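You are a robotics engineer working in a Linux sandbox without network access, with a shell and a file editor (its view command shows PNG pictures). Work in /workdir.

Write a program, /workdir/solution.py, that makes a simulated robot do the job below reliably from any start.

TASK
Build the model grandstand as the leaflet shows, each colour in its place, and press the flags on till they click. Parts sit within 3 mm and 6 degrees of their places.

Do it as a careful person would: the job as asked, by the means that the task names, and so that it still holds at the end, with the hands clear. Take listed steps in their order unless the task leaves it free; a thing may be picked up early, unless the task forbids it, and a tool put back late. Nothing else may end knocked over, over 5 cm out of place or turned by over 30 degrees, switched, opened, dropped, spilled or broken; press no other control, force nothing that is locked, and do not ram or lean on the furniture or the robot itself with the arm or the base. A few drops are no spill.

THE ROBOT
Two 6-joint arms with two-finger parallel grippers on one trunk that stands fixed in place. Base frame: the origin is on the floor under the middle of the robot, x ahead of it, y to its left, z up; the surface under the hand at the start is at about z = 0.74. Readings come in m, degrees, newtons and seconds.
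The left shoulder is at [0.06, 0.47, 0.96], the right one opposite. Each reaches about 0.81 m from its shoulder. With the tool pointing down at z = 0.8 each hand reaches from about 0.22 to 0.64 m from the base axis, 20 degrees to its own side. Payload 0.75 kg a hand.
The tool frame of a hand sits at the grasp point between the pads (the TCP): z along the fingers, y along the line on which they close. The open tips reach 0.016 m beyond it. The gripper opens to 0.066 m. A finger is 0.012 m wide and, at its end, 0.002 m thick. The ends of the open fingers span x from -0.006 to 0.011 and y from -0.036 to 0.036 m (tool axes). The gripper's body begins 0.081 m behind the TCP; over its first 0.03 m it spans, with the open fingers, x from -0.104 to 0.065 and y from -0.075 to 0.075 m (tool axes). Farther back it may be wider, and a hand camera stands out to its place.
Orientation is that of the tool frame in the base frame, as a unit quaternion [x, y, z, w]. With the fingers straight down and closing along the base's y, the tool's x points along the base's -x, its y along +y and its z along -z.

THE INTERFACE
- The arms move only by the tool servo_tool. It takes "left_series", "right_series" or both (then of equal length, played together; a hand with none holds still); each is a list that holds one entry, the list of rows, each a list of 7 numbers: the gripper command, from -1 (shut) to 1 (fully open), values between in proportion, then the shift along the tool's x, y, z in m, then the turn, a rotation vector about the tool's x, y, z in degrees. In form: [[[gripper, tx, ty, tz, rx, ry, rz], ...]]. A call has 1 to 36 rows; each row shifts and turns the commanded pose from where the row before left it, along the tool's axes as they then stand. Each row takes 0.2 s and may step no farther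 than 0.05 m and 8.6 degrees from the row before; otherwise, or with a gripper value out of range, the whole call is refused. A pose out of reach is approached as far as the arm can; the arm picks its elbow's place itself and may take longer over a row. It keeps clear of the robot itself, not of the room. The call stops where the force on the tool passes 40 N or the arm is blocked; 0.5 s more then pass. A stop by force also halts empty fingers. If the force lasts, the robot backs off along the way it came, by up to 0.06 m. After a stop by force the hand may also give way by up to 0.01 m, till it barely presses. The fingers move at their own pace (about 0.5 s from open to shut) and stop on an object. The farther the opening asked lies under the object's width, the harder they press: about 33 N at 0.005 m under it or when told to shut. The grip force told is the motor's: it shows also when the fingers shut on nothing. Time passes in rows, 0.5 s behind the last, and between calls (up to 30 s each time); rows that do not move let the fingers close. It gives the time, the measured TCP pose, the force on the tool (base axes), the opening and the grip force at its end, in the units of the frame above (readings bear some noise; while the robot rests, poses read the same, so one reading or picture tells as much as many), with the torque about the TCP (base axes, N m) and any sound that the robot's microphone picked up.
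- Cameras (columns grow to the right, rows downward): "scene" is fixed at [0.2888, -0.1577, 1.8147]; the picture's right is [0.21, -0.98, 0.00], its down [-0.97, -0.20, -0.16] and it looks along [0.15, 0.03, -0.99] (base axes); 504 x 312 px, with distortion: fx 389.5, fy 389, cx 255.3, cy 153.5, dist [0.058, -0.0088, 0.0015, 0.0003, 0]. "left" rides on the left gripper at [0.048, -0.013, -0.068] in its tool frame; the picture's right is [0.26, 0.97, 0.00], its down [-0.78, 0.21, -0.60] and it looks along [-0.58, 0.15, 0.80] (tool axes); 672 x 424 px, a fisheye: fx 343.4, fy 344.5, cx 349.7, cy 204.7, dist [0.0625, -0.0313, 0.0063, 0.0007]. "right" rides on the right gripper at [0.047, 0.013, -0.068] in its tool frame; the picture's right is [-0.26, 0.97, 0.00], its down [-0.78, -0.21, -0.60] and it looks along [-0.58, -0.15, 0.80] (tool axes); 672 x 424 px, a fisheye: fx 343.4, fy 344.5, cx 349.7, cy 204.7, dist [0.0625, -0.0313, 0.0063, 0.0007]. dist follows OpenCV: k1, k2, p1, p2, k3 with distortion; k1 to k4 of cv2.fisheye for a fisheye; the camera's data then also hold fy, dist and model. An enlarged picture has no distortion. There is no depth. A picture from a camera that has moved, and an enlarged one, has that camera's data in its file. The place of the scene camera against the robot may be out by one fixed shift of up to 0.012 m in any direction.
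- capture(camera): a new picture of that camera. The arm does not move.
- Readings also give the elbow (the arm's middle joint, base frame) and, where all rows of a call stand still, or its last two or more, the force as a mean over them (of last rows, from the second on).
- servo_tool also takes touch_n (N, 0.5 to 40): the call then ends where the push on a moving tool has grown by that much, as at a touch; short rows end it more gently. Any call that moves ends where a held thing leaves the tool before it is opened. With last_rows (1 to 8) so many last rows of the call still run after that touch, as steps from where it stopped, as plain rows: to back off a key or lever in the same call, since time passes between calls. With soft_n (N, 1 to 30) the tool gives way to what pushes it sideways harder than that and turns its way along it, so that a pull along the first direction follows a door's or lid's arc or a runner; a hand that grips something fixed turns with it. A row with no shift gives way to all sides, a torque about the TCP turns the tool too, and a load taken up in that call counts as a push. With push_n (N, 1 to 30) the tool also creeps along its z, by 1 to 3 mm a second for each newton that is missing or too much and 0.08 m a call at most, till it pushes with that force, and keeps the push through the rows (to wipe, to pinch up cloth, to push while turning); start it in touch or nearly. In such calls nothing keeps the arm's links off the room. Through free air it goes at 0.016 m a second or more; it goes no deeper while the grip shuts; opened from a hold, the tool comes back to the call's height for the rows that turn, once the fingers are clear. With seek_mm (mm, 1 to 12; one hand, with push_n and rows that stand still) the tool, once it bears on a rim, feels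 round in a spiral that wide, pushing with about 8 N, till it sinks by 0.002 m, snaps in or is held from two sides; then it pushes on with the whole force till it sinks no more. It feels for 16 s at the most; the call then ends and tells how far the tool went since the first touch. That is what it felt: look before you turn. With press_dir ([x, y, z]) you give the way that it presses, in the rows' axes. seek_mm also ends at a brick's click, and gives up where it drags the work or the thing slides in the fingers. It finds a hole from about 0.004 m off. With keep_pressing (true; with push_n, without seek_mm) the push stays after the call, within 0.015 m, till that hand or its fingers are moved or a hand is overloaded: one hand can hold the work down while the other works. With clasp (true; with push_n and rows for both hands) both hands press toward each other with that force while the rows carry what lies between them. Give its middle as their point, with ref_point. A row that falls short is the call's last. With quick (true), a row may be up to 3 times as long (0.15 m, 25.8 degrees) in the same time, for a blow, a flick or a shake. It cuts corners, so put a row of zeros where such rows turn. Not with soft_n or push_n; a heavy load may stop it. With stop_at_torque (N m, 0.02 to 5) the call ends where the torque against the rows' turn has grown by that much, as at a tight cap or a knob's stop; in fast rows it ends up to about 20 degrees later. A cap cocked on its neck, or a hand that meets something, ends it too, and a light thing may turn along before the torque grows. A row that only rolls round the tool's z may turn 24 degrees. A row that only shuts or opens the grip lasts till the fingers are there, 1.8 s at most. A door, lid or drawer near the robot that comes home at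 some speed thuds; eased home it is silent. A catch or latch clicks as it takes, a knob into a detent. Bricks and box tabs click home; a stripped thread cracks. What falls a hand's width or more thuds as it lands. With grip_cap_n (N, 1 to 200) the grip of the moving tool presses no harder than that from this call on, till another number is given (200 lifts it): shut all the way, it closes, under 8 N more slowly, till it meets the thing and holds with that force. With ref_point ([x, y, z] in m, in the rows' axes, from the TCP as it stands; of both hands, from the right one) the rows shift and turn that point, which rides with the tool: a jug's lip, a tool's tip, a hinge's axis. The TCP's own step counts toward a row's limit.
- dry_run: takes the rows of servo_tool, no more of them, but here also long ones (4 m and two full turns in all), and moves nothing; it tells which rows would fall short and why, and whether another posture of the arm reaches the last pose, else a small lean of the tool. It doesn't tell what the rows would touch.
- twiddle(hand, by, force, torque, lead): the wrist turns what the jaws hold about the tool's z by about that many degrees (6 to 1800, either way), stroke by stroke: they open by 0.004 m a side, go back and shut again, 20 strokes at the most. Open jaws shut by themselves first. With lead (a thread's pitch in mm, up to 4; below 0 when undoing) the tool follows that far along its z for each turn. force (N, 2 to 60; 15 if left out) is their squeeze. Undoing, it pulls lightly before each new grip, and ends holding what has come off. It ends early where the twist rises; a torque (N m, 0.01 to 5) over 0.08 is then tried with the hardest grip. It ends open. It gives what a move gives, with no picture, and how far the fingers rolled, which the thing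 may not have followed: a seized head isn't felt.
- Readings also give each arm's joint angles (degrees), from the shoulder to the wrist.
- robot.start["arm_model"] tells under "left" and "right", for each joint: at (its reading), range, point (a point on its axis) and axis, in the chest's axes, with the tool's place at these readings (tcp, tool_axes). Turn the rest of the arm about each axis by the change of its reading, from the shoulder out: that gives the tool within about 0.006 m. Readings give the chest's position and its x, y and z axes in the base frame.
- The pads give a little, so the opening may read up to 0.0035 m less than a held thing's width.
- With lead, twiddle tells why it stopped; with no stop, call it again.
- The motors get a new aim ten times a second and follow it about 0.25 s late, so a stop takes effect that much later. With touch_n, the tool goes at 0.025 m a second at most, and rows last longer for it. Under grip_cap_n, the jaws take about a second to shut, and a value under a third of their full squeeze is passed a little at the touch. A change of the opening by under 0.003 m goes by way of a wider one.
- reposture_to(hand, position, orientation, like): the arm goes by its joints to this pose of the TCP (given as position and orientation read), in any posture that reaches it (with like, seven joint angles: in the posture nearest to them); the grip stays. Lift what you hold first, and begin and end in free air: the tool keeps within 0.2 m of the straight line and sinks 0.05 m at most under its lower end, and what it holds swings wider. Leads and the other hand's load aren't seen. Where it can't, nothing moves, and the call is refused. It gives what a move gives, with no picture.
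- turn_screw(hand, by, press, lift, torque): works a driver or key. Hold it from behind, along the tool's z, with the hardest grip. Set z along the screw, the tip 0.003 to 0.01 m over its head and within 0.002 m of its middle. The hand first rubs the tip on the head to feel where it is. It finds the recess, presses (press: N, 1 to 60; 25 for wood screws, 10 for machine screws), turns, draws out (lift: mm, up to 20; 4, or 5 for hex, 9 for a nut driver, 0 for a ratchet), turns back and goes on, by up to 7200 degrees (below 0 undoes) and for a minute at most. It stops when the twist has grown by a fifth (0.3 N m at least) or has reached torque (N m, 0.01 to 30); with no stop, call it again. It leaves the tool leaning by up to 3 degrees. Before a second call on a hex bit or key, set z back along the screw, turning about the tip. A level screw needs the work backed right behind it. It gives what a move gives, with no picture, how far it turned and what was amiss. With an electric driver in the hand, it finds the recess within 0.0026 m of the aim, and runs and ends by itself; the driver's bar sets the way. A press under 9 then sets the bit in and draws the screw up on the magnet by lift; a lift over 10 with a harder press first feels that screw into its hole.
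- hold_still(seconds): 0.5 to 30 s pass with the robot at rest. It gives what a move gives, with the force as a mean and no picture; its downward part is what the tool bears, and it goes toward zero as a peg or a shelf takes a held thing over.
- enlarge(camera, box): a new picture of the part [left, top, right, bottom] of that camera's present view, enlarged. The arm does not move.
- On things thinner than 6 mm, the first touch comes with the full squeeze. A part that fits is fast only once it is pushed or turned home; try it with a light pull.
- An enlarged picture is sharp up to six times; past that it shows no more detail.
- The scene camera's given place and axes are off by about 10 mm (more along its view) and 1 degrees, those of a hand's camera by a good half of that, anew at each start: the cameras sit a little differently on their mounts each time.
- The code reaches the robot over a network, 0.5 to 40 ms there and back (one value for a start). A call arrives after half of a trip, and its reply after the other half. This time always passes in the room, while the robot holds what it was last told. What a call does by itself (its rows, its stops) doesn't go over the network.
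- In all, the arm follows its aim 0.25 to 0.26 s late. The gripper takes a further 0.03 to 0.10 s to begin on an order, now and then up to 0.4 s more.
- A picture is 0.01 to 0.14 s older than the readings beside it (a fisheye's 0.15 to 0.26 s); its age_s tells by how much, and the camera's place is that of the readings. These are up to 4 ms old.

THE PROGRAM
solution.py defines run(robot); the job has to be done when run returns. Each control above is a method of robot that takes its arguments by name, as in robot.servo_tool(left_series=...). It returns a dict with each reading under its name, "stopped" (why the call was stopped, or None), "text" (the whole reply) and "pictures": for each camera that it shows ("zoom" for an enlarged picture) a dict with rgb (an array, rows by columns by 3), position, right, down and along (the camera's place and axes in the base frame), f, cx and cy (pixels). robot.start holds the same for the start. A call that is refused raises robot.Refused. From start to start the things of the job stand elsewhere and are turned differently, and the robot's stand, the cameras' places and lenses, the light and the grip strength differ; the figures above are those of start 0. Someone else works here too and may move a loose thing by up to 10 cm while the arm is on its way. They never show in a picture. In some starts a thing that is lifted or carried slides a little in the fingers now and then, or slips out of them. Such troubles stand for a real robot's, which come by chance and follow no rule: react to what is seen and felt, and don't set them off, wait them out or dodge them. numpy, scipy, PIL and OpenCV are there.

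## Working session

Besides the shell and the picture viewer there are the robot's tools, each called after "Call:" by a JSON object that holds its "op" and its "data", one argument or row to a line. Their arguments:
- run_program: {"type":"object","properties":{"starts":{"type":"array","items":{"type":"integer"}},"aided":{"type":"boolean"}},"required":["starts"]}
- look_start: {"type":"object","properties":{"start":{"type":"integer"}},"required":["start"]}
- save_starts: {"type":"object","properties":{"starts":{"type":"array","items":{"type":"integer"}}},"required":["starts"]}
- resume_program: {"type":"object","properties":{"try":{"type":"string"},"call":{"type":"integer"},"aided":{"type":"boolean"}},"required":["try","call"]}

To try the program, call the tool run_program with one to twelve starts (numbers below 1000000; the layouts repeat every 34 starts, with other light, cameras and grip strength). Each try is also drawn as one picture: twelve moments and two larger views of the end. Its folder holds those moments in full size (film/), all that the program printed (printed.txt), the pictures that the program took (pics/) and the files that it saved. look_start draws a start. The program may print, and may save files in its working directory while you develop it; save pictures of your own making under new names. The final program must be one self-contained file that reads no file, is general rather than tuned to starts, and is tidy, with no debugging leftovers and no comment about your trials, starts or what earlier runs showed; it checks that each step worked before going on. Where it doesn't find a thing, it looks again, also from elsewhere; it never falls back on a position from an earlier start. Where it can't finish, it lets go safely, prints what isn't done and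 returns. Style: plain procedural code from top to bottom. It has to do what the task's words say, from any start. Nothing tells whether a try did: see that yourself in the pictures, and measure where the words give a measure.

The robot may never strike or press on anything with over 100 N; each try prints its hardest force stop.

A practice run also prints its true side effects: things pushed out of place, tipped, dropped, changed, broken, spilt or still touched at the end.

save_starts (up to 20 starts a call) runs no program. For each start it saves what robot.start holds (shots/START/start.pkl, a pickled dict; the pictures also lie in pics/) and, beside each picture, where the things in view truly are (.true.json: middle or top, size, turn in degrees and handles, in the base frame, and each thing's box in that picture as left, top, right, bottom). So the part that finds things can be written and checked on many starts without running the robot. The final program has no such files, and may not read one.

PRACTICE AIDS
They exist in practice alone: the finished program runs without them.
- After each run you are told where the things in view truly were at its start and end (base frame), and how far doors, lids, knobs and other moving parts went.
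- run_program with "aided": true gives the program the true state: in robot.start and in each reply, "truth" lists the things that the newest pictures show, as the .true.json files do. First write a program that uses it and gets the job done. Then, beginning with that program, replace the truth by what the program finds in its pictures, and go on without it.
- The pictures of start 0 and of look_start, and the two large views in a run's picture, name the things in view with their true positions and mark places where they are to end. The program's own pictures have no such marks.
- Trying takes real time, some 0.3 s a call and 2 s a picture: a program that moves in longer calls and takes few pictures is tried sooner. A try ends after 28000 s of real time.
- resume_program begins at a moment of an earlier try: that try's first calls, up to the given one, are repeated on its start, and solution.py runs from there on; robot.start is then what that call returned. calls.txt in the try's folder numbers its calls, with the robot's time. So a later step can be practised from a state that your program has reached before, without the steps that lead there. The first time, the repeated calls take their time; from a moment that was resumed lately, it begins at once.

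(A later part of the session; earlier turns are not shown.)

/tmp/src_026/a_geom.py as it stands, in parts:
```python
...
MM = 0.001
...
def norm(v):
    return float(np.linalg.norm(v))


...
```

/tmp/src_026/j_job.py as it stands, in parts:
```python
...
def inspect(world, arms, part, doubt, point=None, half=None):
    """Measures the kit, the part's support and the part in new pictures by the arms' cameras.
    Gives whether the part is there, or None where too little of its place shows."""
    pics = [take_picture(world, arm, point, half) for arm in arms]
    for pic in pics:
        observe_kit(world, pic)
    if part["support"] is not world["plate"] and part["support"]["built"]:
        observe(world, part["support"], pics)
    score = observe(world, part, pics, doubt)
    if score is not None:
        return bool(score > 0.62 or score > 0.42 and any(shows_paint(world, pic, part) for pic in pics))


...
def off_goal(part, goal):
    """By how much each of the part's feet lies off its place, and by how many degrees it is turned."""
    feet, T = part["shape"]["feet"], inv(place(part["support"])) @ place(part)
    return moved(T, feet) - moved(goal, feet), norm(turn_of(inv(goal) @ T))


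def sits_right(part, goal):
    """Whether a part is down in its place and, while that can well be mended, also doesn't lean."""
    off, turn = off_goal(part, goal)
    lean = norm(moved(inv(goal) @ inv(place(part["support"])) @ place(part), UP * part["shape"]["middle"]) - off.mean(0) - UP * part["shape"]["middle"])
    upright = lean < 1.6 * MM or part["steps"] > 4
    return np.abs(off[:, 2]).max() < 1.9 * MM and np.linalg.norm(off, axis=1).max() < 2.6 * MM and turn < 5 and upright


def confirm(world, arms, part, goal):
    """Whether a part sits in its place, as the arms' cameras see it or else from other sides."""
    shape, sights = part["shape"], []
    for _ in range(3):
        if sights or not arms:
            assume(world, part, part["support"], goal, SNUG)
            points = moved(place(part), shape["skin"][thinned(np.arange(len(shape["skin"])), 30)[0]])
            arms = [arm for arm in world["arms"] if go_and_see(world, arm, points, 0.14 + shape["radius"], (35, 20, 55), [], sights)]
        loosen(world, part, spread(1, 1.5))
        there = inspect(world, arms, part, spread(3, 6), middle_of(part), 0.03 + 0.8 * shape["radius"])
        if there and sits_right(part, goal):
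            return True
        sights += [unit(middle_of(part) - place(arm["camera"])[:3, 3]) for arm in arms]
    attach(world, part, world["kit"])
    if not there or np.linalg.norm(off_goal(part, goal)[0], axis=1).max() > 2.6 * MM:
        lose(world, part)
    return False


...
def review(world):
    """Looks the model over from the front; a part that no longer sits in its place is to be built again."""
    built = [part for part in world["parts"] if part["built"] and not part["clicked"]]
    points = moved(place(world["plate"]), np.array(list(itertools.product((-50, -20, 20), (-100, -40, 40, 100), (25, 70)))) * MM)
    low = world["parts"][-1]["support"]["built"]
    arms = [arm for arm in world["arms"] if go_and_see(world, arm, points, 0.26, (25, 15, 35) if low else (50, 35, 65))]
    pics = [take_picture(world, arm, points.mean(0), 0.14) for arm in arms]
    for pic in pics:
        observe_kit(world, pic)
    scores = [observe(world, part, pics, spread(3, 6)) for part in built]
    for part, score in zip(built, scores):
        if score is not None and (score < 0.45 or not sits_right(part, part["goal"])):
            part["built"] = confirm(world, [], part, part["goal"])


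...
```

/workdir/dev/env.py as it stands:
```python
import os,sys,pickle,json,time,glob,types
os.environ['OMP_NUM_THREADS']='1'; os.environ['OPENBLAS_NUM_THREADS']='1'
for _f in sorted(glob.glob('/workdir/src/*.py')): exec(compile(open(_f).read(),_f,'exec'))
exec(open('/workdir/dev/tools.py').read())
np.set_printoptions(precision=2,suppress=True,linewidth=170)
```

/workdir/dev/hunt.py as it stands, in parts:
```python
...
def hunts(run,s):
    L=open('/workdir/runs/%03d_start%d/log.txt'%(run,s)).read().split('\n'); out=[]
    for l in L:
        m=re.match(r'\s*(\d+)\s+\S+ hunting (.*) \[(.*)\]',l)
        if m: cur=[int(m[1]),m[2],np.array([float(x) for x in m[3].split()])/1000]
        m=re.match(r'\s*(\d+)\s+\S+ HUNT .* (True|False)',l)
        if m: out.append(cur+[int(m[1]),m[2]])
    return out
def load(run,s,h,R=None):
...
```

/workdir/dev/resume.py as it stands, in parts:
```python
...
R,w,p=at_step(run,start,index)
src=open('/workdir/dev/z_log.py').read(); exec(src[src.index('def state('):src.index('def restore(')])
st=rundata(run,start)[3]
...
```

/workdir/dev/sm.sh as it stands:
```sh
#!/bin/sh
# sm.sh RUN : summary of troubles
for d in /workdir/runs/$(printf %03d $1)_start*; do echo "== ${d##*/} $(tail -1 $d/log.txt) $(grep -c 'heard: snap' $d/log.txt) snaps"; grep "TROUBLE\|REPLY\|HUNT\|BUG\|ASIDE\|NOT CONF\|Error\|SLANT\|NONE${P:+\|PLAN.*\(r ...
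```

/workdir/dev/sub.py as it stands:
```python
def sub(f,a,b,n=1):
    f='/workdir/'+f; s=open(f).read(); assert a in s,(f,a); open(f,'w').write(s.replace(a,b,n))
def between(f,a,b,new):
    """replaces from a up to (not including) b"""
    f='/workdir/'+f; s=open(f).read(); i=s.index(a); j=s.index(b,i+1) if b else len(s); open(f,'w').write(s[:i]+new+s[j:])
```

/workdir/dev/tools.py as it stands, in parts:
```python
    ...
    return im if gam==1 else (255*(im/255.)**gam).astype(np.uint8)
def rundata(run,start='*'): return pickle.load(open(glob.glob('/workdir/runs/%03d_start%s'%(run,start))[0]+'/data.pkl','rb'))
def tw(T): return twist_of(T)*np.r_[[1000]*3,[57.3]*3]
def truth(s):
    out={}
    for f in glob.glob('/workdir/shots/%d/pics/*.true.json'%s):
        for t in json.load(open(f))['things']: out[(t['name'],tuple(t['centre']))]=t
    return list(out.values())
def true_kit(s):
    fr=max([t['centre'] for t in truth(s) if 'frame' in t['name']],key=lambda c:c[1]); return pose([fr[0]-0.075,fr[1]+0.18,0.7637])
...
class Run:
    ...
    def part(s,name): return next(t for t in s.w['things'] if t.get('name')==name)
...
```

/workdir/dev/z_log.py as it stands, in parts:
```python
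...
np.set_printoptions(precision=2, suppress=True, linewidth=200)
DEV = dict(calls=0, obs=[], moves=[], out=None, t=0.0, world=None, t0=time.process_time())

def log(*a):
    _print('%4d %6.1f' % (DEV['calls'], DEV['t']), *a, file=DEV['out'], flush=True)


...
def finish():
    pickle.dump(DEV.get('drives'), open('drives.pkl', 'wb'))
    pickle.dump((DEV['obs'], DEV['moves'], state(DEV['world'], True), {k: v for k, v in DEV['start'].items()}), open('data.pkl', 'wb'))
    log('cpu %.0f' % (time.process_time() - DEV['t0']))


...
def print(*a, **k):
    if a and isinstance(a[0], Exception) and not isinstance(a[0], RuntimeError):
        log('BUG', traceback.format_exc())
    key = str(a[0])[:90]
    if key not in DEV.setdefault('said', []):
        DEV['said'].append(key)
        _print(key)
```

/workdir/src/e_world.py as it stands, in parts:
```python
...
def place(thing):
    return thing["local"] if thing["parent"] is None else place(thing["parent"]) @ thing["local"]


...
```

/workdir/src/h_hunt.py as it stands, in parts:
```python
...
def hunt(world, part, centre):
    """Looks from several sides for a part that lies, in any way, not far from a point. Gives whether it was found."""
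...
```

```bash
cd /workdir && cat dev/sub.py && python - <<'E'
exec(open('/workdir/dev/sub.py').read())
sub('dev/z_log.py',"DEV = dict(calls=0, obs=[], moves=[],","""class Stream:
    f = None

    def append(self, o):
        self.f = self.f or open('obs.pkl', 'wb')
        pickle.dump(o, self.f); self.f.flush()


DEV = dict(calls=0, obs=Stream(), moves=[],""")
sub('dev/z_log.py',"pickle.dump((DEV['obs'], DEV['moves'],","pickle.dump((None, DEV['moves'],")
sub('dev/z_log.py',"log('cpu %.0f' % (time.process_time() - DEV['t0']))","log('cpu %.0f' % (time.process_time() - DEV['t0']), 'mem', __import__('resource').getrusage(0).ru_maxrss // 1024)")
sub('dev/tools.py',"def rundata(run,start='*'): return pickle.load(open(glob.glob('/workdir/runs/%03d_start%s'%(run,start))[0]+'/data.pkl','rb'))",
"""def rundata(run,start='*'):
    d=glob.glob('/workdir/runs/%03d_start%s'%(run,start))[0]; out=list(pickle.load(open(d+'/data.pkl','rb')))
    if out[0] is None:
        out[0]=[]; f=open(d+'/obs.pkl','rb')
        try:
            while True: out[0].append(pickle.load(f))
        except EOFError: pass
    return out""")
E
grep -n "class Run" -A40 dev/tools.py; cat src/c_arm.py | sed -n 1,110p
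```

```text
def sub(f,a,b,n=1):
    f='/workdir/'+f; s=open(f).read(); assert a in s,(f,a); open(f,'w').write(s.replace(a,b,n))
def between(f,a,b,new):
    """replaces from a up to (not including) b"""
    f='/workdir/'+f; s=open(f).read(); i=s.index(a); j=s.index(b,i+1) if b else len(s); open(f,'w').write(s[:i]+new+s[j:])
51:class Run:
52-    def __init__(s,run,start):
53-        s.run,s.start=run,start; s.obs,s.moves,s.final,st=rundata(run,start)
54-        s.w=make_world(types.SimpleNamespace(start=st)); s.taken={o['index']:o for o in s.obs if o.get('thing') is None and 'pin' not in o}
55-        _restore(s.w,s.final)
56-        files=sorted(int(os.path.basename(f).split('_')[0]) for f in glob.glob('/workdir/runs/%03d_start%s/pics/*.png'%(run,start)))
57-        files=[f for f in files if f>0]; s.file=dict(zip(sorted(s.taken)[::-1],files[::-1]))
58-    def part(s,name): return next(t for t in s.w['things'] if t.get('name')==name)
59-    def pic(s,i,restore=True):
60-        o=s.taken[i]
61-        if restore: _restore(s.w,o['state'])
62-        return dict(loadpic(s.run,s.file[i],s.start),camera=s.w['arms'][o['arm']]['camera'],index=i)
63-    def at(s,o): _restore(s.w,o['state'])
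64-def truth_world(s):
65-    w=fake_world(s); K=true_kit(s); w['kit'].update(local=K,known=True); P=w['parts']
66-    for a in w['arms']: a['joints']=joints_for(a,home(a))[0]; locate(a)
67-    T=truth(s); 
68-    def setp(p,t):
69-        z=t['centre'][2]-K[2,3]; R=pose(turn=(0,0,t['yaw']+90))
70-        if t.get('tilt',0)>60: R=R@pose(turn=(0,90,0))
71-        p.update(known=True,local=pose(np.array(t['centre'])-K[:3,3])@R@pose(-p['shape']['middle']))
72-        low=moved(p['local'],p['shape']['corners'])[:,2].min(); p['local'][2,3]+=ground(w,p['local'][:3,3])-low
73-    tr=[]
74-    for f in glob.glob('/workdir/shots/%d/pics/*.true.json'%s):
75-        l=json.load(open(f))['things']
76-        if len([t for t in l if 'row' in t['name']])>len([t for t in tr if 'row' in t['name']]) : tr=l
77-    for p,t in zip(P[3:6],[t for t in tr if 'row' in t['name']]): setp(p,t)
78-    for p,t in zip(P[6:9],[t for t in T if 'figure' in t['name']]): setp(p,t)
79-    r=[t for t in T if 'grandstand roof' in t['name']]
80-    if r: setp(P[16],r[0])
81-    else: P[16].update(known=True,local=pose((0.058,0.28,MAT*MM)))
82-    if glob.glob('/workdir/runs/015_start%d'%s):
83-        R=Run(15,s)
84-        for k in (17,18):
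85-            if R.w['parts'][k]['known']: P[k].update(known=True,local=R.w['parts'][k]['local'])
86-    w['leaflet']['local']=pose((0,{15:-0.05,16:0.06,1:-0.08}.get(s,0),0))@w['leaflet']['local']
87-    return w
88-def gdesc(T):
89-    z=T[:3,2]; return 'tilt %d az %d'%(np.degrees(np.arccos(-z[2])),np.degrees(np.arctan2(z[1],z[0])))
90-def pdesc(w,p,pl):
91-    g=pl['grasp']; s='%s %.1f pad %s %s'%(pl['arm']['name'][0].upper(),pl['cost'],np.round(moved(g['G'],PAD)*1000).astype(int).tolist(),gdesc(place(p)@g['G']))


# ---------------------------------------------------------------- the arms

def about(axis, degrees):
    """Rotation matrices about the x, y or z axis (0, 1, 2)."""
    angle = np.radians(degrees)
    R = np.zeros(np.shape(angle) + (3, 3))
    i, j = (axis + 1) % 3, (axis + 2) % 3
    R[..., axis, axis] = 1
    R[..., i, i] = R[..., j, j] = np.cos(angle)
    R[..., j, i], R[..., i, j] = np.sin(angle), -np.sin(angle)
    return R


def poses(rotations, shifts):
    T = np.zeros(np.broadcast_shapes(rotations.shape[:-2], np.shape(shifts)[:-1]) + (4, 4))
    T[..., :3, :3], T[..., :3, 3], T[..., 3, 3] = rotations, shifts, 1
    return T


def tool_reading(reply, name):
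    return poses(Rotation.from_quat(reply[name + "_orientation"]).as_matrix(), reply[name + "_position"])


def camera_reading(pic):
    return poses(Rotation.from_matrix(np.c_[pic["right"], pic["down"], pic["along"]]).as_matrix(), pic["position"])


def arm_build(start, name):
    """The lengths and limits of an arm."""
    model = start["arm_model"][name]
    points = np.array(model["point"] + [model["tcp"]])
    upper = points[3] - points[1]
    outward = np.cross(model["axis"][1], UP)
    return dict(name=name, side=model["axis"][0][2], shoulder=points[1] + start["chest position"],
                upper=norm(upper), bend=np.degrees(np.arctan2(upper @ outward, upper[2])) - model["at"][1],
                fore=norm(points[5] - points[3]), stem=norm(points[7] - points[5]),
                limits=np.delete(model["range"], 2, axis=0))


def forward(arm, q):
    """Tool poses, elbows, wrists and the axes of the four loaded joints, for joint angles."""
    q = np.asarray(q, float) * (arm["side"], 1, 1, arm["side"], 1, arm["side"])
    waist = about(2, q[..., 0])
    fore = waist @ about(1, q[..., 1] + q[..., 2])
    rolled = fore @ about(2, q[..., 3])
    tool = rolled @ about(1, q[..., 4]) @ about(2, q[..., 5])
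    elbow = arm["shoulder"] + arm["upper"] * (waist @ about(1, q[..., 1] + arm["bend"]))[..., 2]
    wrist = elbow + arm["fore"] * fore[..., 2]
    axes = waist[..., 1], waist[..., 1], arm["side"] * fore[..., 2], rolled[..., 1]
    return poses(tool, wrist + arm["stem"] * tool[..., 2]), elbow, wrist, axes


def joints_for(arm, T):
    """Joint angles for tool poses, and by how many degrees they keep off the arm's limits."""
    reach = T[..., :3, 3] - arm["stem"] * T[..., :3, 2] - arm["shoulder"]
    out, far = np.hypot(reach[..., 0], reach[..., 1]), np.linalg.norm(reach, axis=-1)
    a, b = arm["upper"], arm["fore"]
    waist = np.degrees(np.arctan2(reach[..., 1], reach[..., 0]))
    line = np.degrees(np.arctan2(out, reach[..., 2]))
    upper = line - np.degrees(np.arccos(np.clip((a * a + far * far - b * b) / (2 * a * far), -1, 1)))
    fore = line + np.degrees(np.arccos(np.clip((b * b + far * far - a * a) / (2 * b * far), -1, 1)))
    R = np.swapaxes(about(2, waist) @ about(1, fore), -1, -2) @ T[..., :3, :3]
    roll = np.degrees(np.arctan2(R[..., 1, 2], R[..., 0, 2]))
    pitch = np.degrees(np.arccos(np.clip(R[..., 2, 2], -1, 1)))
    spin = np.degrees(np.arctan2(R[..., 2, 1], -R[..., 2, 0]))
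    side, lift = arm["side"], upper - arm["bend"]
    q = np.stack([side * waist, lift, fore - lift, side * roll, pitch, side * spin], -1)
    room = np.minimum(q - arm["limits"][:, 0], arm["limits"][:, 1] - q).min(-1) - 4
    return q, np.minimum.reduce([room, fore - upper - 14, pitch - 12, 110 - np.abs(roll), (out - 0.15) * 200])


def joint_errors(arm, q, errors):
    """By how much the joints truly stand off their readings: an offset, and a sag under the arm's weight."""
    T, elbow, wrist, axes = forward(arm, q)
    levers = (wrist - arm["shoulder"]) / 0.4, (wrist - elbow) / 0.3, T[..., :3, 2], T[..., :3, 2]
    sag = np.zeros(np.shape(q))
    sag[..., 1:5] = errors[9:] * np.stack([np.cross(lever, axis)[..., 2] for lever, axis in zip(levers, axes)], -1)
    return errors[3:9] + sag


def true_tool(arm, errors):
    """Where the tool truly is, if the arm has these errors: a shift of its root (3), offsets (6) and sags (4)."""
    return pose(errors[:3]) @ forward(arm, arm["joints"] + joint_errors(arm, arm["joints"], errors))[0]


def readings_for(arm, T):
    """The joint readings at which the tool truly has the poses T."""
    q = joints_for(arm, pose(-arm["errors"][:3]) @ T @ inv(arm["hand"]["local"]))[0]
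    return q - joint_errors(arm, q - joint_errors(arm, q, arm["errors"]), arm["errors"])


def within_reach(arm, T, pivot):
    """The tool pose, tilted about a point by as little as keeps the arm off its full stretch."""
    wrist = moved(T, (0, 0, -arm["stem"]))
    axis = unit(np.cross(wrist - pivot, arm["shoulder"] - wrist))
    Ts = np.array([pose(pivot, angle * axis) @ pose(-pivot) @ T for angle in np.arange(0, 15, 0.2)])
    q = readings_for(arm, Ts)
    return Ts[np.argmax(np.minimum(arm["limits"][1, 1] - 2 - q[:, 1], q[:, 2] - arm["bend"] - 13).clip(None, 0))]


def droop(arm, q):
    """How far the commands must lie off the joints to bear the arm's weight."""
    out = np.zeros(np.shape(q))
    out[..., 1] = -1.2 * np.sin(np.radians(q[..., 1] + arm["bend"]))
    out[..., 2] = -0.5 * np.sin(np.radians(q[..., 1] + q[..., 2]))
    return out
```

```bash
cd /workdir && cat src/g_move.py && cat src/d_parts.py
```

```text
# ---------------------------------------------------------------- moving

JITTER = np.array([0.07, 0.15, 0.2, 0.12, 0.15, 0.12])
CLOSE_ENOUGH = np.array([0.03, 0.05, 0.05, 0.08, 0.08, 0.1])


def line(A, B, step):
    """Poses from A (left out) to B, at most a step apart."""
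    shift, turn = B[:3, 3] - A[:3, 3], turn_of(inv(A) @ B)
    count = int(max(norm(shift), norm(turn) * 0.0057) / step) + 1
    return np.array([pose(shift * k / count) @ A @ pose(turn=turn * k / count) for k in range(1, count + 1)])


def send(world, arm, commands, still):
    """Plays the commanded poses and then some rows of rest."""
    rows = []
    for target in commands:
        for T in line(arm["command"], target, 0.047):
            step = inv(arm["command"]) @ T
            rows.append([arm["grip"], *step[:3, 3].tolist(), *turn_of(step).tolist()])
            arm["command"] = T
    rows += [[arm["grip"], 0, 0, 0, 0, 0, 0]] * still
    for first in range(0, len(rows), 36):
        reply = world["robot"].servo_tool(**{arm["name"] + "_series": [rows[first:first + 36]]})
        for each in world["arms"]:
            note(world, each, reply)
        if reply["stopped"]:
            arm["command"] = arm["reading"]
        if arm["held"] and arm["held"]["clicks"] and re.search("snap|click", reply["text"].partition("heard")[2]):
            arm["held"]["clicked"] = True
        need(not reply["stopped"], f"the {arm['name']} arm was stopped: {reply['stopped']}")
        need(all(each["width"] > 1 * MM for each in world["arms"] if each["held"]), "a part has slipped from the fingers")
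    return reply


def drive(world, arm, Ts, free=True):
    """Moves the tool through poses, with commands that make up for the arm's weight and friction.
    A move through free air also corrects each joint's trim and friction, by a Kalman filter of its own."""
    path, at, way, commands = readings_for(arm, Ts), arm["joints"], np.zeros(6), []
    arm["lag doubt"] += np.diag([0.003, 0.0007]) ** 2 * min(np.abs(path[-1] - at).max(), 40) ** 2
    for q in path:
        moves = np.abs(q - at) > CLOSE_ENOUGH
        way, at = np.where(moves, np.sign(q - at), way), np.where(moves, q, at)
        commands.append(forward(arm, q + droop(arm, q) + arm["lag"][:, 0] + arm["lag"][:, 1] * way)[0])
    reply = send(world, arm, commands, 2)
    if free:
        h = np.c_[np.abs(way), way]
        Ph = np.einsum("jab,jb->ja", arm["lag doubt"], h)
        gain = Ph / (np.sum(Ph * h, 1) + JITTER ** 2)[:, None]
        arm["lag"] = arm["lag"] + gain * np.clip(path[-1] - arm["joints"], -0.6, 0.6)[:, None]
        arm["lag doubt"] = arm["lag doubt"] - gain[:, :, None] * Ph[:, None]
    return reply


def miss(A, B, points):
    """How far, at most, the points lie apart under two poses."""
    return np.linalg.norm(moved(A, points) - moved(B, points), axis=1).max()


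def settle(world, arm, T, across, along):
    """Corrects the tool's pose till its pads lie where the pose T puts them, within so many mm across and along
    the fingers. A small miss across them is made up by the wrist alone, which moves more finely than the arm."""
    wrist = pose((0, 0, -arm["stem"]))
    for leniency in np.linspace(1, 2, 8):
        now = place(arm["hand"])
        off = moved(inv(now) @ T, PAD) - PAD
        if abs(off[2]) > leniency * along * MM or norm(off[:2]) > 5 * MM:
            drive(world, arm, T[None])
        elif norm(off[:2]) > leniency * across * MM:
            turn = np.degrees(np.cross(UP, off)) / (arm["stem"] + PAD[2])
            drive(world, arm, (now @ wrist @ pose(turn=turn) @ inv(wrist))[None])
        else:
            break


def slide(world, arm, T, step=0.008, free=True):
    """Moves the tool along a straight line."""
    return drive(world, arm, line(place(arm["hand"]), T, step), free)


def set_fingers(world, arm, width):
    grip = float(np.clip(2 * width / OPEN - 1, -1, 1))
    if abs(grip - arm["grip"]) > 0.01:
        arm["grip"] = grip
        send(world, arm, [], 1)


def travel(world, arm, T):
    """Takes the tool to a pose along a free way; the other arm makes room if need be."""
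    way, other = route(world, arm, T, 100), other_arm(world, arm)
    if way is None and miss(place(other["hand"]), home(other), PAD[None]) > 0.03:
        aside = route(world, other, home(other), 300)
        need(aside is not None, "the arms are in each other's way")
        drive(world, other, aside)
    if way is None:
        way = route(world, arm, T, 400)
    need(way is not None, f"the {arm['name']} arm has no free way")
    drive(world, arm, way)


def go_home(world, arm):
    if miss(place(arm["hand"]), home(arm), PAD[None]) > 0.03:
        travel(world, arm, home(arm))


# ---------------------------------------------------------------- the gripper (mm, tool axes)

PAD = np.array([3.2, 0, 12]) * MM
GAP = 4 * MM
OPEN = 66 * MM


@functools.cache
def gripper():
    """The shut gripper in pieces: each with its solid, the side to which it opens and the step of its skin."""
    pieces = []
    for side in (-1, 1):
        sections = [(z, xs, side * np.array(ys)) for z, xs, ys in (
            (16, (-1.7, 8.2), (0, 1.8)), (-2, (-8.2, 11.9), (1.7, 9.7)),
            (-38, (-21, 19), (5.2, 25.5)), (-75, (-27, 19.5), (8, 28.5)))]
        pieces += [(loft(*sections[k:k + 2]), side, step) for k, step in enumerate((4, 9, 14))]
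        pieces.append((solid([(20 + 8.8 * np.cos(a), side * y, -50 + 8.8 * np.sin(a))
                              for a in np.arange(6) * np.pi / 3 for y in (6, 26)]), side, 14))
    body = (box((-34, 27), (-77, 77), (-100, -73)), box((27, 62), (-28, 28), (-115, -70)),
            box((-105, -34), (-30, 30), (-145, -81)), box((-38, 38), (-42, 42), (-240, -100)))
    return pieces + [(piece, 0, step) for piece, step in zip(body, (22, 22, 24, 34))]


@functools.cache
def gripper_skin():
    """For each piece of the shut gripper: points on it, the side to which it opens and the room that it needs."""
    return [(skin_of(piece, step * MM), side, (0.4 * step - 1.2) * MM) for piece, side, step in gripper()]


def finger_tips(width):
    """The outline of the finger tips, by which a camera finds its place on the hand."""
    half = width / 2 / MM
    model = make_model([loft((16, (-1.7, 8.2), side * (half + np.array([0, 1.8]))),
                             (-20, (-14.5, 15.4), side * (half + np.array([3.5, 17.6])))) for side in (-1, 1)])
    keep = model["at"][:, 2] > -16 * MM
    model = {key: value if key == "solids" else value[keep] for key, value in model.items()}
    return dict(model, crease=np.zeros(keep.sum(), bool), black=True)


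# ---------------------------------------------------------------- the kit (mm; x to the back, y to the left)

TABLE_TOP = 0.74
MAT, TABLE = -17.7, -23.7
SLOTS = (-80, 0, 80)
CORNERS = ((53, 113), (-53, 113), (53, -113), (-53, -113))
FRAME_STANDS = ((75, -180), (75, -232), (75, -284))
POST_STANDS = ((45, -345), (100, -345), (45, -397), (100, -397))
WALL_STAND = (-20, -290)
BOARD_STANDS = ((-82, -355), (-82, -220))
SINK = 12


def kit_shape():
    """The mat with the stands of the parts; the origin is where the middle of the base plate's top is at first."""
    stands = [(at, 45.3, 9.4, 7.4) for at in FRAME_STANDS] + [(at, 11.3, 11.3, 13.5) for at in POST_STANDS]
    stands += [(WALL_STAND, 8.3, 103.5, 19.5)] + [(at, 8.4, 52.4, 7.4) for at in BOARD_STANDS]
    solids = [box((-193, 133), (-428, 428), (TABLE, MAT - 0.15))]
    solids += [column(*at, [(z, half_x, half_y) for z in (MAT, MAT + height)]) for at, half_x, half_y, height in stands]
    pegs = [column(-145, y, [(MAT, 4, 4), (MAT + 9, 4, 4)]) for y in (-324, -384)]
    return dict(make_model(solids), bulk=solids + pegs, paints=["mat"] * len(solids + pegs))


def plate_shape():
    solids = [box((-66, 66), (-126, 126), (MAT, 0))]
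    marks = [edge for y in SLOTS for edge in rim(0, y, 0, 39.2, 3.2)] + rim(53, 0, 0, 2.2, 97.2)
    marks += [edge for y in (-51, 51) for edge in rim(-53, y, 0, 2.2, 46.2)]
    marks += [edge for x, y in CORNERS for edge in rim(x, y, 0, 5.2, 5.2)]
    return dict(make_model(solids, marks), bulk=solids, paints=["white"])


def room_solids():
    """The table and the wall at its right end, around the kit's origin."""
    return [box((-225, 480), (-600, 600), (TABLE - 40, TABLE)), box((-900, 900), (-800, -603), (-100, 900))]


def leaflet_shape():
    """The sheet, with x up its face, and the dark picture in its corner; its bulk takes in its stand."""
    return dict(make_model([box((0, 297), (-210, 210), (-3, 0))], 3 * rim(45, -125.5, 0, 34, 66.5)),
                bulk=[box((-10, 305), (-218, 218), (-130, 8))], paints=["any"])


def rests_of(solids, middle):
    """The poses in which a body can lie on the plane z = 0, with its middle over the origin."""
    weight = np.average([s["middle"] for s in solids], 0, [ConvexHull(s["corners"]).volume for s in solids])
    hull, rests = ConvexHull(np.concatenate([s["corners"] for s in solids])), []
    heights = -hull.equations @ np.r_[weight, 1]
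    for k in np.argsort(heights):
        down = hull.equations[k, :3]
        stable = (hull.equations @ np.r_[weight + heights[k] * down, 1]).max() < 0.02 * MM
        if stable and heights[k] < 3 * heights.min() + 3 * MM and all(down @ T[2, :3] > -0.9 for T in rests):
            R = Rotation.align_vectors([-UP], [down])[0].as_matrix()
            rests.append(poses(R, np.r_[-(R @ middle)[:2], -hull.equations[k, 3]]))
    return rests


def part_shape(solids, marks, bulk, pinches, hold, sink, turns=(0,), stands=False):
    """A part: its edges; its bulk, as solids with their paints; its pinches, as (xs, ys, zs, axis that the
    fingers close along, turn about z, cost); the best place to hold it with the distances that matter; how deep
    it sinks into its place; the turns about z that leave it the same; and whether it stands by itself."""
    shape = dict(make_model(solids, marks), bulk=[s for s, _ in bulk], paints=[paint for _, paint in bulk],
                 pinches=pinches, hold=np.array(hold) * MM, sink=sink * MM, turns=turns, stands=stands)
    corners = np.concatenate([s["corners"] for s in shape["bulk"]])
    middle = (corners.min(0) + corners.max(0)) / 2
    radius = np.linalg.norm(corners - middle, axis=1).max()
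    skin = np.concatenate([skin_of(s, 3 * MM + radius / 12) for s in shape["bulk"]])
    return dict(shape, corners=corners, middle=middle, radius=radius, frail=radius < 0.04, skin=skin, rests=rests_of(shape["bulk"], middle),
                feet=corners[corners[:, 2] < 0.1 * MM], scatter=scattered(shape["bulk"], 160),
                levers=np.linalg.norm(np.cross((corners - middle)[:, None], np.eye(3)), axis=-1).max(0))


def panel_shape(half_length, height):
    faces = (-2, 2), (-half_length, half_length)
    panel = column(0, 0, [(0, 1, half_length - 1), (1.7, 2, half_length), (height, 2, half_length)])
    pinches = [(*faces, (SINK + 2, height), 0, 0, 0)] + [((-6, 6), faces[1], (0, height), 2, 0, 3)] * (height < 55)
    return part_shape([panel], [], [(box(*faces, (0, height)), "own")], pinches, ((0, 0, height - 12), (50, 40, 25)), SINK)


def frame_shape():
    steps = ((-39, 28), (-13, 45), (13, 62))
    solids = [column(0, 0, [(0, 37.8, 1.8), (1.7, 39, 3), (28, 39, 3)]),
              box((-13, 39), (-3, 3), (28, 45)), box((13, 39), (-3, 3), (45, 62))]
    solids += [column(x + 13, 0, [(z, 4, 3), (z + 4.6, 4, 3), (z + 7, 2.4, 1.4)]) for x, z in steps]
    bulk = [(box((x, x + 26), (-3, 3), (0, z)), "own") for x, z in steps]
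    bulk += [(box((x + 9, x + 17), (-3, 3), (z, z + 7)), "own") for x, z in steps]
    pinches = [((x, 39), (-3, 3), (SINK + 2, z), 1, 0, 0) for x, z in steps]
    pinches += [((x + 7, x + 19), (-6.5, 6.5), (0, z + 7), 2, 0, 4) for x, z in steps[:2]]
    pinches += [((-13, 39), (-6.5, 6.5), (28, 45), 0, 0, 4), ((13, 39), (-6.5, 6.5), (45, 62), 0, 0, 4)]
    return part_shape(solids, [], bulk, pinches, ((0, 0, 28), (25, 25, 25)), SINK)


def row_shape(peg):
    plank = (-12, 12), (-100, 100), (0, 9)
    solids = [box(*plank), column(0, peg, [(9, 2.5, 2.5), (14.2, 2.5, 2.5), (16, 1.3, 1.3)])]
    solids += [pebble((8.9, 11.9), (y - 9, y + 9), (7.7, 19), 1) for y in range(-90, 100, 20)]
    marks = [edge for y in SLOTS for edge in rim(0, y, 9, 4.45, 3.45) + rim(0, y, 0, 4.45, 3.45, -UP)]
    bulk = [(box(*plank), "own"), (box((9, 12), (-99, 99), (9, 19)), "own"),
            (box((-2.5, 2.5), (peg - 2.5, peg + 2.5), (9, 16)), "own")]
    return part_shape(solids, marks, bulk, [((-12, 12), (-72, 72), (1, 12), 0, 0, 0)], ((0, 0, 5.5), (50, 35, 3)), 7, stands=True)


def figure_shape():
    hips, torso = ((-6, 6), (-6.9, 6.9), (0, 8.3)), ((-4.5, 5.5), (-7.5, 7.5), (7.6, 21.1))
    head = [(24.5 + 4.2 * np.sin(a), 4.2 * np.cos(a)) for a in np.radians((-60, -20, 15, 50, 80))]
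    solids = [pebble(*hips, 1.3), pebble(*torso, 2.4), lathe(0, 0, head, 12), box((-6.4, -2), (-2.9, 2.9), (25.4, 26.1))]
    for side in (-1, 1):
        solids.append(pebble((-12, -4), (0.6 * side, 6.5 * side), (0.2, 5.6), 1.8))
        solids.append(rounded([(0, 6.4 * side, 18), (-7, 5 * side, 7.6)], 1.9))
    bulk = [(box(*hips), "navy"), (box((-12, -6), (-6.5, 6.5), (0, 5.6)), "navy"), (box(*torso), "own"),
            (lathe(0, 0, [(21.1, 3), (24.3, 4), (27.8, 2.5)], 6), "own")]
    pinches = [(*torso, 1, 0, 0), (*torso, 0, 0, 0.5), (*hips, 1, 0, 0.5)]
    pinches += [((-4, 4), (-8.2, 8.2), torso[2], 1, turn, 3 + abs(turn) / 20) for turn in (-45, -30, -15, 15, 30, 45)]
    return part_shape(solids, [], bulk, pinches, ((0.5, 0, 13.5), (8, 8, 8)), 7, stands=True)


def post_shape():
    solids = [column(0, 0, [(0, 3.8, 3.8), (1.8, 5, 5), (112, 5, 5)]),
              column(0, 0, [(112, 3, 3), (116.5, 3, 3), (121, 1.15, 1.15)])]
    shaft = (-5, 5), (-5, 5), (30, 112)
    bulk = [(box((-5, 5), (-5, 5), (0, 112)), "own"), (box((-3, 3), (-3, 3), (112, 121)), "own")]
    pinches = [(*shaft, 0, 0, 0), (*shaft, 1, 0, 0)]
    return part_shape(solids, [], bulk, pinches, ((0, 0, 85), (5, 5, 60)), SINK, (0, 90, 180, 270))


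def roof_shape():
    plate, sign = box((-63, 63), (-124, 124), (0, 4)), ((-8, 8), (-48, 48), (4, 26))
    pins = [lathe(0, y, [(4, 2.5), (11.3, 2.5), (13.1, 1.3)], 12) for y in (-81, 81)]
    marks = [edge for x, y in CORNERS for edge in rim(x, y, 4, 3.5, 3.5) + rim(x, y, 0, 3.5, 3.5, -UP)]
    bulk = [(plate, "own"), (box(*sign), "white")] + [(column(0, y, [(4, 2.5, 2.5), (13, 2.5, 2.5)]), "own") for y in (-81, 81)]
    return part_shape([plate, box(*sign)] + pins, marks, bulk, [(*sign, 0, 0, 0)], ((0, 0, 12), (20, 20, 15)), 9, (0, 180), True)


def flag_shape():
    cloth = box((-0.6, 0.6), (-25.6, -1.6), (37, 53))
    solids = [lathe(0, 0, [(0, 6.5), (12.9, 6.5)], 16), lathe(0, 0, [(12.9, 1.65), (54, 1.65)], 8), cloth]
    bulk = [(column(0, 0, [(0, 6.4, 6.4), (13, 6.4, 6.4)]), "own"), (box((-1.5, 1.5), (-1.5, 1.5), (13, 54)), "own"), (cloth, "own")]
    pinches = [((-6.5, 6.5), (-6.5, 6.5), (0, 13), 0, turn, 0) for turn in (0, 90)]
    return part_shape(solids, [], bulk, pinches, ((0, 0, 7), (4, 4, 6)), 9, stands=True)
```

```bash
cd /workdir && ls runs/026_start18 && ls runs | tail -50 | tr '\n' ' ' && grep -n "off wall" runs/02[3-6]_start*/log.txt | awk -F: '{k=$1; last[k]=$0} END{for(k in last) print last[k]}' | sort | sed 's/  */ /g' | cut -c1-120
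```

```text
calls.txt
data.pkl
drives.pkl
film
film.png
log.txt
pics
printed.txt
solution.py
015_start0 015_start1 015_start10 015_start14 015_start15 015_start4 015_start5 015_start7 016_start1 016_start3 017_start1 017_start2 017_start3 017_start6 018_start3 019_start3 020_start1 020_start3 021_start12 021_start2 021_start9 022_start1 022_start2 023_start0 023_start10 023_start13 023_start14 023_start3 023_start4 023_start5 023_start9 024_start0 024_start13 024_start14 024_start3 024_start4 024_start6 025_start14 026_start1 026_start10 026_start11 026_start12 026_start15 026_start16 026_start17 026_start18 026_start19 026_start2 026_start7 026_start8 runs/023_start0/log.txt:1286: 709 1112.3 off wall [ 0.02 0.14 0.02 0.01 -0.07 0.07]
runs/023_start10/log.txt:1859: 970 1570.4 off wall [ 5.06 -6.83 9.95 0.72 -0.12 -1.06]
runs/023_start13/log.txt:1286: 807 1519.9 off wall [ 0.19 0.43 0.09 0.13 -0.26 -0.07]
runs/023_start14/log.txt:1535: 805 1225.5 off wall [-0.62 1.02 0.43 0.03 3.08 -0.14]
runs/023_start3/log.txt:556: 317 492.4 off wall [ 0.17 0.02 -0.36 -0.01 0.07 -0.01]
runs/023_start4/log.txt:648: 363 564.3 off wall [-0.56 0.4 -0.04 0.02 0.44 0.05]
runs/023_start5/log.txt:1615: 850 1366.5 off wall [ 0.03 0.07 -0.56 0.2 0.2 0.12]
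runs/023_start9/log.txt:1726: 904 1555.7 off wall [ 0.17 -0.61 -0.17 0.08 2.89 0.05]
runs/025_start14/log.txt:465: 314 570.1 off wall [-0.04 0.23 -0.02 -0.04 -0.02 0.08]
runs/026_start1/log.txt:1271: 559 982.6 off wall [ 0.11 0.39 -0.1 -0.03 0.18 0.05]
runs/026_start10/log.txt:2370: 943 1681.0 off wall [ 2.02 -0.32 -0.32 0.16 -0.15 -0.24]
runs/026_start11/log.txt:1250: 546 937.5 off wall [-0.08 1.12 0.09 0.12 0.02 -0.07]
runs/026_start12/log.txt:2449:1019 1935.7 off wall [-0.25 1.86 -0.72 -0.12 0.1 0.01]
runs/026_start15/log.txt:1090: 518 940.4 off wall [-0.34 0.1 -0.3 0.03 -0.07 0.04]
runs/026_start16/log.txt:2337: 948 1650.4 off wall [ 0.75 0.38 -0.61 -0.14 -0.12 -0.62]
runs/026_start17/log.txt:2011: 733 1180.1 off wall [-0. 0.16 -0.11 0.01 0.07 0.01]
runs/026_start18/log.txt:2083: 813 1324.4 off wall [ 4.58 -4.52 0.49 0.34 0.07 -0.52]
runs/026_start19/log.txt:2549:1000 1745.0 off wall [ 0.93 0.37 -0.35 -0.06 -0.09 -0.35]
runs/026_start2/log.txt:1749: 716 1202.1 off wall [-0.08 0.04 0.02 0.09 -0.06 0.23]
runs/026_start7/log.txt:1414: 671 1080.5 off wall [ 0.2 0.37 -0.26 -0.02 0.04 -0.05]
```

```bash
cd /workdir && for s in 10 16 18 19 12; do echo == $s; awk '/REVIEW/{c++} c>=2' runs/026_start$s/log.txt | grep "fit.*wall\|off wall\|TROUB\|NOT CONF" | sed 's/  */ /g' | cut -c1-150 | head -12; done
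```

```text
== 10
 943 1681.0 fit 942 L wall score 0.00 n 0 strain 0.0 d [0. 0. 0. 0. 0. 0.] sd [0.23 0.14 0.16 0.08 0.14 0.08]
 943 1681.0 fit 943 R wall score 0.53 n 74 strain 0.8 d [-0.05 0.11 0.02 0. -0. -0.03] sd [0.15 0.24 0.11 0.07 0.1 0.06]
 943 1681.0 fit 943 R wall score 0.62 n 76 strain 0.4 d [ 1.8 -0.46 -0.35 0.16 -0.19 -0.13] sd [0.97 2.82 0.44 0.22 0.15 0.25]
 943 1681.0 off wall [ 2.02 -0.32 -0.32 0.16 -0.15 -0.24]
== 16
 948 1650.4 fit 947 L wall score 0.51 n 80 strain 1.7 d [-0.08 -0.06 -0.2 0.03 0.07 0.02] sd [0.15 0.19 0.11 0.08 0.11 0.04]
 948 1650.4 fit 948 R wall score 0.00 n 0 strain 0.0 d [-0. 0. 0. 0. 0. 0.] sd [0.21 0.16 0.16 0.09 0.12 0.07]
 948 1650.4 fit 947 L wall score 0.79 n 78 strain 0.1 d [ 0.81 0.33 -0.7 -0.08 0.12 -0.62] sd [0.98 2.83 0.37 0.17 0.14 0.22]
 948 1650.4 off wall [ 0.75 0.38 -0.61 -0.14 -0.12 -0.62]
== 18
 800 1286.6 fit 799 L wall score 0.00 n 0 strain 0.0 d [0. 0. 0. 0. 0. 0.] sd [0.23 0.13 0.15 0.12 0.14 0.1 ]
 800 1286.6 fit 800 R wall score 0.72 n 46 strain 0.7 d [-0.06 0.02 0.05 -0.04 0. -0.05] sd [0.15 0.17 0.11 0.07 0.11 0.06]
 800 1286.6 off wall [ 0.22 0.04 0.09 -0.15 1.85 -0.13]
 805 1306.3 fit 804 L wall score 0.78 n 227 strain 2.3 d [-0.08 0.29 0.34 0.01 2.29 0.04] sd [0.54 0.69 0.37 0.14 0.17 0.14]
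 805 1306.3 fit 805 R wall score 0.75 n 189 strain 4.4 d [-0.08 0.14 -0.53 0.03 0.07 -0.04] sd [0.15 0.39 0.12 0.06 0.1 0.04]
 805 1306.3 off wall [-0.12 0.2 0.08 0.01 2.31 0.02]
 809 1314.8 fit 808 L wall score 0.59 n 99 strain 6.1 d [ 1.33 -0.76 0.18 1.51 -0.62 2.66] sd [0.62 0.47 0.49 0.27 0.17 0.26]
 809 1314.8 fit 809 R wall score 0.28 n 85 strain 9.3 d [ 1.72 1.17 1.06 -0.21 -0.09 -0.74] sd [0.2 0.18 0.55 0.18 0.16 0.08]
 809 1314.8 fit 808 L wall score 0.51 n 83 strain 4.7 d [-0.11 5.4 -2.85 -3.78 1.08 4.64] sd [2.02 1.29 1.57 1.98 0.77 0.92]
 809 1314.8 fit 809 R wall score 0.28 n 142 strain 2.3 d [ 1.93 1.39 1.31 2.23 -1. -0.85] sd [0.19 0.27 0.55 0.18 0.16 0.06]
 809 1314.8 fit 809 R wall score 0.68 n 98 strain 14.6 d [ 5.28 -9.79 4.86 0.25 -0.38 -2.21] sd [0.49 0.16 0.35 0.14 0.18 0.21]
 809 1314.8 fit 808 L wall score 0.45 n 128 strain 7.1 d [ 0.97 -0.5 0.96 -0.09 0.21 0.34] sd [0.13 0.17 0.41 0.14 0.12 0.05]
== 19
 996 1726.5 fit 995 L wall score 0.81 n 85 strain 36.9 d [ 0.46 0.39 0.04 -0.43 -0.15 -0.42] sd [0.15 0.17 0.1 0.07 0.1 0.05]
 996 1726.5 fit 996 R wall score 0.00 n 8 strain 0.0 d [0. 0. 0. 0. 0. 0.] sd [0.21 0.16 0.18 0.09 0.15 0.08]
 996 1726.5 fit 995 L wall score 0.88 n 85 strain 0.1 d [ 0.87 0.27 -0.35 -0.16 -0.19 -0.37] sd [0.93 2.78 0.4 0.18 0.14 0.21]
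1000 1745.0 off wall [ 0.93 0.37 -0.35 -0.06 -0.09 -0.35]
== 12
1015 1923.2 fit 1014 L wall score 0.87 n 85 strain 44.9 d [ 0.55 0.09 -0.34 -0.16 -0.07 -0.25] sd [0.12 0.16 0.08 0.06 0.09 0.04]
1015 1923.2 fit 1015 R wall score 0.70 n 71 strain 1.8 d [-0.07 -0. 0.07 -0.03 0.01 -0.04] sd [0.11 0.17 0.08 0.05 0.09 0.04]
1015 1923.2 fit 1014 L wall score 0.93 n 85 strain 0.1 d [ 0.58 0.16 -0.52 -0.09 -0.04 -0.31] sd [0.89 2.81 0.35 0.15 0.12 0.2 ]
1015 1923.2 fit 1015 R wall score 0.88 n 69 strain 3.2 d [ 0.96 -3.26 -0.21 -0.17 0.04 -0.19] sd [0.11 0.38 0.08 0.07 0.08 0.09]
1015 1923.2 fit 1015 R wall score 0.78 n 56 strain 0.8 d [-0.34 -0.2 -2.45 -1.28 0.57 1.3 ] sd [1.09 2.84 0.36 0.22 0.15 0.39]
1015 1923.2 fit 1014 L wall score 0.48 n 97 strain 22.3 d [ 2. 3.34 0.49 0.79 -0.55 -0.15] sd [0.12 0.85 0.11 0.12 0.09 0.2 ]
1015 1923.2 off wall [ 1.51 -2.88 -0.8 -0.25 0.07 -0.66]
1019 1935.7 fit 1018 L wall score 0.87 n 186 strain 1.2 d [-0.78 0.32 -0.75 -0.24 0.16 0.19] sd [0.35 1.08 0.23 0.07 0.11 0.07]
1019 1935.7 fit 1019 R wall score 0.83 n 170 strain 11.9 d [ 0.55 0.4 0.04 0.16 -0.08 -0.23] sd [0.16 0.39 0.1 0.05 0.1 0.04]
1019 1935.7 off wall [-0.25 1.86 -0.72 -0.12 0.1 0.01]
```

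```bash
cd /workdir && for d in runs/0{17,18,19,20,21,22,23,24,25,26}_start*; do [ -f $d/log.txt ] && { a=$(grep -c "TROUBLE a part has slipped" $d/log.txt); b=$(grep -c INJECTED $d/log.txt); c=$(grep -c "no longer where" $d/log.txt); e=$(grep -c "shifted in" $d/log.txt); n=$(tail -1 $d/log.txt | awk '{print $1}'); echo "${d##*/} calls $n slips $a inj $b moved $c shifted $e"; }; done | column -c 200; sed -n 1,5p runs/026_start12/calls.txt; grep -n "slipped" -B8 runs/026_start12/log.txt | sed 's/  */ /g' | cut -c1-140 | grep -v " fit " | head -60
```

```text
1 5.5 s servo_tool
2 7.2 s servo_tool
3 11.0 s servo_tool
4 11.0 s capture
5 13.1 s servo_tool
88- 57 96.9 fingers r 0.0 -> 5.0
89- 58 99.0 drive r 6 CONTACT miss [-0.16 0.82 -0.64] 0.26 F [ 0.9 0.8 -6.5] w 5.0
93- 59 99.0 PLAN left frame right 1.5 pad [-4.41 -0.05 41.66] w 6.0 tilt 15 az 0 build 
94- 60 102.5 drive r 11 free miss [-0.48 2.07 1.9 ] 0.50 F [-12.6 -14.7 -0.3] w 5.0
95- 60 102.5 TROUBLE INJECTED left frame [18.08 58.5 59.98]
96: 62 105.1 TROUBLE a part has slipped from the fingers
--
1505- 691 1237.0 fingers r 0.0 -> 2.9
1506- 692 1239.1 drive r 6 CONTACT miss [-0.05 -0.03 0.91] 0.17 F [ 0.8 0.1 -6.1] w 2.9
1510- 693 1239.1 PLAN green board right 2.1 pad [ -0.06 -15.32 29.35] w 4.0 tilt 0 az 26 build 
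1511- 694 1240.8 drive r 3 free miss [-1.34 -0.23 -0.69] 0.24 F [-7.7 -4.4 0.8] w 2.9
1512- 694 1240.8 TROUBLE INJECTED green board [ -67.75 -182.31 73.92]
1513: 696 1245.1 TROUBLE a part has slipped from the fingersbash: column: command not found
```

```bash
cd /workdir && for d in runs/0{17,18,19,20,21,22,23,24,25,26}_start*; do [ -f $d/log.txt ] && { a=$(grep -c "TROUBLE a part has slipped" $d/log.txt); b=$(grep -c INJECTED $d/log.txt); c=$(grep -c "no longer where" $d/log.txt); e=$(grep -c "shifted in" $d/log.txt); n=$(tail -1 $d/log.txt | awk '{print $1}'); echo -n "${d##*/}:$n s$a i$b m$c h$e | "; }; done 2>/dev/null; echo; N=30 W=110 dev/sm.sh 26 | sed -n '/start12/,/start15/p'
```

```text
017_start1:129 s0 i0 m0 h0 | 017_start2:129 s0 i0 m0 h0 | 017_start3:129 s0 i0 m0 h0 | 017_start6:129 s0 i0 m0 h0 | 018_start3:107 s0 i0 m0 h0 | 019_start3:132 s0 i0 m0 h0 | 020_start1:380 s0 i0 m0 h0 | 020_start3:409 s0 i0 m0 h0 | 021_start12:202 s0 i0 m0 h0 | 021_start2:196 s0 i0 m0 h0 | 021_start9:123 s0 i0 m0 h0 | 022_start1:494 s0 i0 m0 h0 | 022_start2:751 s0 i0 m0 h0 | 023_start0:1891 s0 i0 m3 h0 | 023_start10:972 s0 i0 m0 h0 | 023_start13:1493 s0 i0 m0 h0 | 023_start14:1016 s0 i0 m0 h0 | 023_start3:519 s0 i0 m0 h0 | 023_start4:587 s0 i0 m0 h0 | 023_start5:856 s0 i0 m0 h0 | 023_start9:906 s0 i0 m0 h2 | 024_start0: s0 i0 m0 h0 | 024_start13: s0 i0 m0 h0 | 024_start14: s0 i0 m0 h0 | 024_start3: s0 i0 m0 h0 | 024_start4: s0 i0 m0 h0 | 024_start6: s0 i0 m0 h0 | 025_start14:504 s0 i0 m0 h0 | 026_start1:1501 s2 i2 m0 h0 | 026_start10:945 s2 i2 m0 h0 | 026_start11:719 s2 i2 m0 h0 | 026_start12:1021 s2 i2 m1 h0 | 026_start15:1002 s2 i2 m1 h0 | 026_start16:950 s2 i2 m0 h0 | 026_start17:747 s0 i0 m0 h0 | 026_start18:955 s0 i0 m0 h0 | 026_start19:1002 s0 i0 m1 h3 | 026_start2:793 s2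 i2 m2 h0 | 026_start7:790 s1 i1 m1 h1 | 026_start8:822 s1 i1 m1 h0 | 
== 026_start12 1021 1949.1 cpu 308 2 snaps
 60 102.5 TROUBLE INJECTED left frame [18.08 58.5 59.98]
 62 105.1 TROUBLE a part has slipped from the fingers
 78 145.7 HUNT left frame True [18.21 58.84 0.12 -0. -0.06 0.53]
 218 366.1 REPLY left stopped in row 8 (left hand): the held thing left the tool; the commanded pose is now th
 218 366.1 TROUBLE the left arm was stopped: stopped in row 8 (left hand): the held thing left the tool; the c
 229 382.9 HUNT white row True [-144.63 279.29 -9.14 2.18 -179.41 0.03]
 267 467.4 TROUBLE the white row is no longer where it was
 275 481.8 HUNT white row True [-163.13 -0.33 -3.42 -164.16 -42.24 -40.14]
 275 481.8 PLAN white row left 16.6 pad [0.47 -0.64 1.63] w 25.0 tilt 21 az -18 hand [328. 85. 927. 90. 56. -1
 292 514.6 PLAN white row left 9.4 pad [0.26 -0.97 0.8] w 25.0 tilt 21 az -17 hand [328. 85. 927. 90. 56. -146
 509 867.4 REPLY right stopped in row 8 (right hand): the held thing left the tool; the commanded pose is now 
 509 867.4 TROUBLE the right arm was stopped: stopped in row 8 (right hand): the held thing left the tool; the
 526 905.9 HUNT wall False 
 557 974.0 TROUBLE the wall is not to be seen
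 601 1071.2 HUNT wall False 
 613 1104.3 HUNT wall True [-20.5 -289.71 82.12 179.92 -0.02 0.55]
 694 1240.8 TROUBLE INJECTED green board [-67.75 -182.31 73.92]
 696 1245.1 TROUBLE a part has slipped from the fingers
 707 1265.3 HUNT green board True [-67.01 -182.55 -17.97 0.02 -0.09 -179.77]
 978 1840.3 PLAN right flag right 12.1 pad [-3.26 -0.16 10.68] w 14.3 tilt 32 az -22 rest [339. -294. 746. -0.
 992 1876.4 PLAN right flag right 0.9 pad [-4.11 -0.07 10.54] w 14.3 tilt 31 az -21 build SLANT
== 026_start15 1002 1921.5 cpu 306 0 snaps
```

```bash
cd /workdir && python - <<'E'
exec(open('/workdir/dev/sub.py').read())
sub('src/j_job.py','score > 0.62 or score > 0.42 and any(','score > 0.62 or score > (0.42 if part["shape"]["frail"] else 0.5) and any(')
between('src/j_job.py','def sits_right','def confirm','''def sits_right(part, goal):
    """Whether a part is down in its place."""
    off, turn = off_goal(part, goal)
    return np.abs(off[:, 2]).max() < 1.9 * MM and np.linalg.norm(off, axis=1).max() < 2.6 * MM and turn < 5


''')
sub('src/j_job.py','''    built = [part for part in world["parts"] if part["built"] and not part["clicked"]]
''','''    roofed = world["parts"][-1]["support"]["built"]
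    built = [part for part in world["parts"] if part["built"] and not part["clicked"] and not (roofed and part["name"] == "wall")]
''')
sub('src/j_job.py','''    low = world["parts"][-1]["support"]["built"]
''','')
sub('src/j_job.py','(25, 15, 35) if low else','(25, 15, 35) if roofed else')
sub('src/j_job.py','''"""Looks the model over from the front; a part that no longer sits in its place is to be built again."""''','''"""Looks over what shows of the model from the front; a part that no longer sits in its place is to be built again."""''')
E
python - <<'E'
exec(open('/workdir/dev/hunt.py').read())
for s in (1,2,7,8,10,11,12,15,16,17,18,19):
    print(s, os.path.exists('/workdir/runs/026_start%d/data.pkl'%s), [(k,h[1],h[4][0],h[3]-h[0]) for k,h in enumerate(hunts(26,s))][:12])
E
```

```text
1 True [(0, 'middle frame', 'F', 14), (1, 'middle frame', 'F', 12), (2, 'middle frame', 'F', 12), (3, 'middle frame', 'F', 12), (4, 'middle frame', 'F', 12), (5, 'middle frame', 'F', 12), (6, 'middle frame', 'F', 12), (7, 'middle frame', 'F', 14), (8, 'middle frame', 'F', 12), (9, 'middle frame', 'F', 12), (10, 'right frame', 'T', 7), (11, 'front left post', 'F', 12)]
2 False [(0, 'red row', 'T', 13), (1, 'blue row', 'T', 10), (2, 'green figure', 'T', 13)]
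7 False [(0, 'red row', 'T', 7), (1, 'yellow figure', 'F', 13)]
8 True [(0, 'blue row', 'T', 10), (1, 'wall', 'F', 13), (2, 'wall', 'F', 12), (3, 'wall', 'F', 12)]
10 True [(0, 'orange figure', 'T', 7), (1, 'yellow board', 'T', 12)]
11 False [(0, 'white row', 'T', 6), (1, 'blue row', 'T', 13), (2, 'back left post', 'T', 6)]
12 True [(0, 'left frame', 'T', 12), (1, 'white row', 'T', 7), (2, 'white row', 'T', 7), (3, 'wall', 'F', 13), (4, 'wall', 'F', 12), (5, 'wall', 'T', 12), (6, 'green board', 'T', 7)]
15 True [(0, 'red row', 'T', 7), (1, 'green figure', 'F', 12), (2, 'front right post', 'F', 13), (3, 'front right post', 'T', 7)]
16 True [(0, 'white row', 'T', 10), (1, 'roof', 'F', 12)]
17 False []
18 True [(0, 'wall', 'F', 12)]
19 True [(0, 'red row', 'T', 7), (1, 'red row', 'T', 7)]
```

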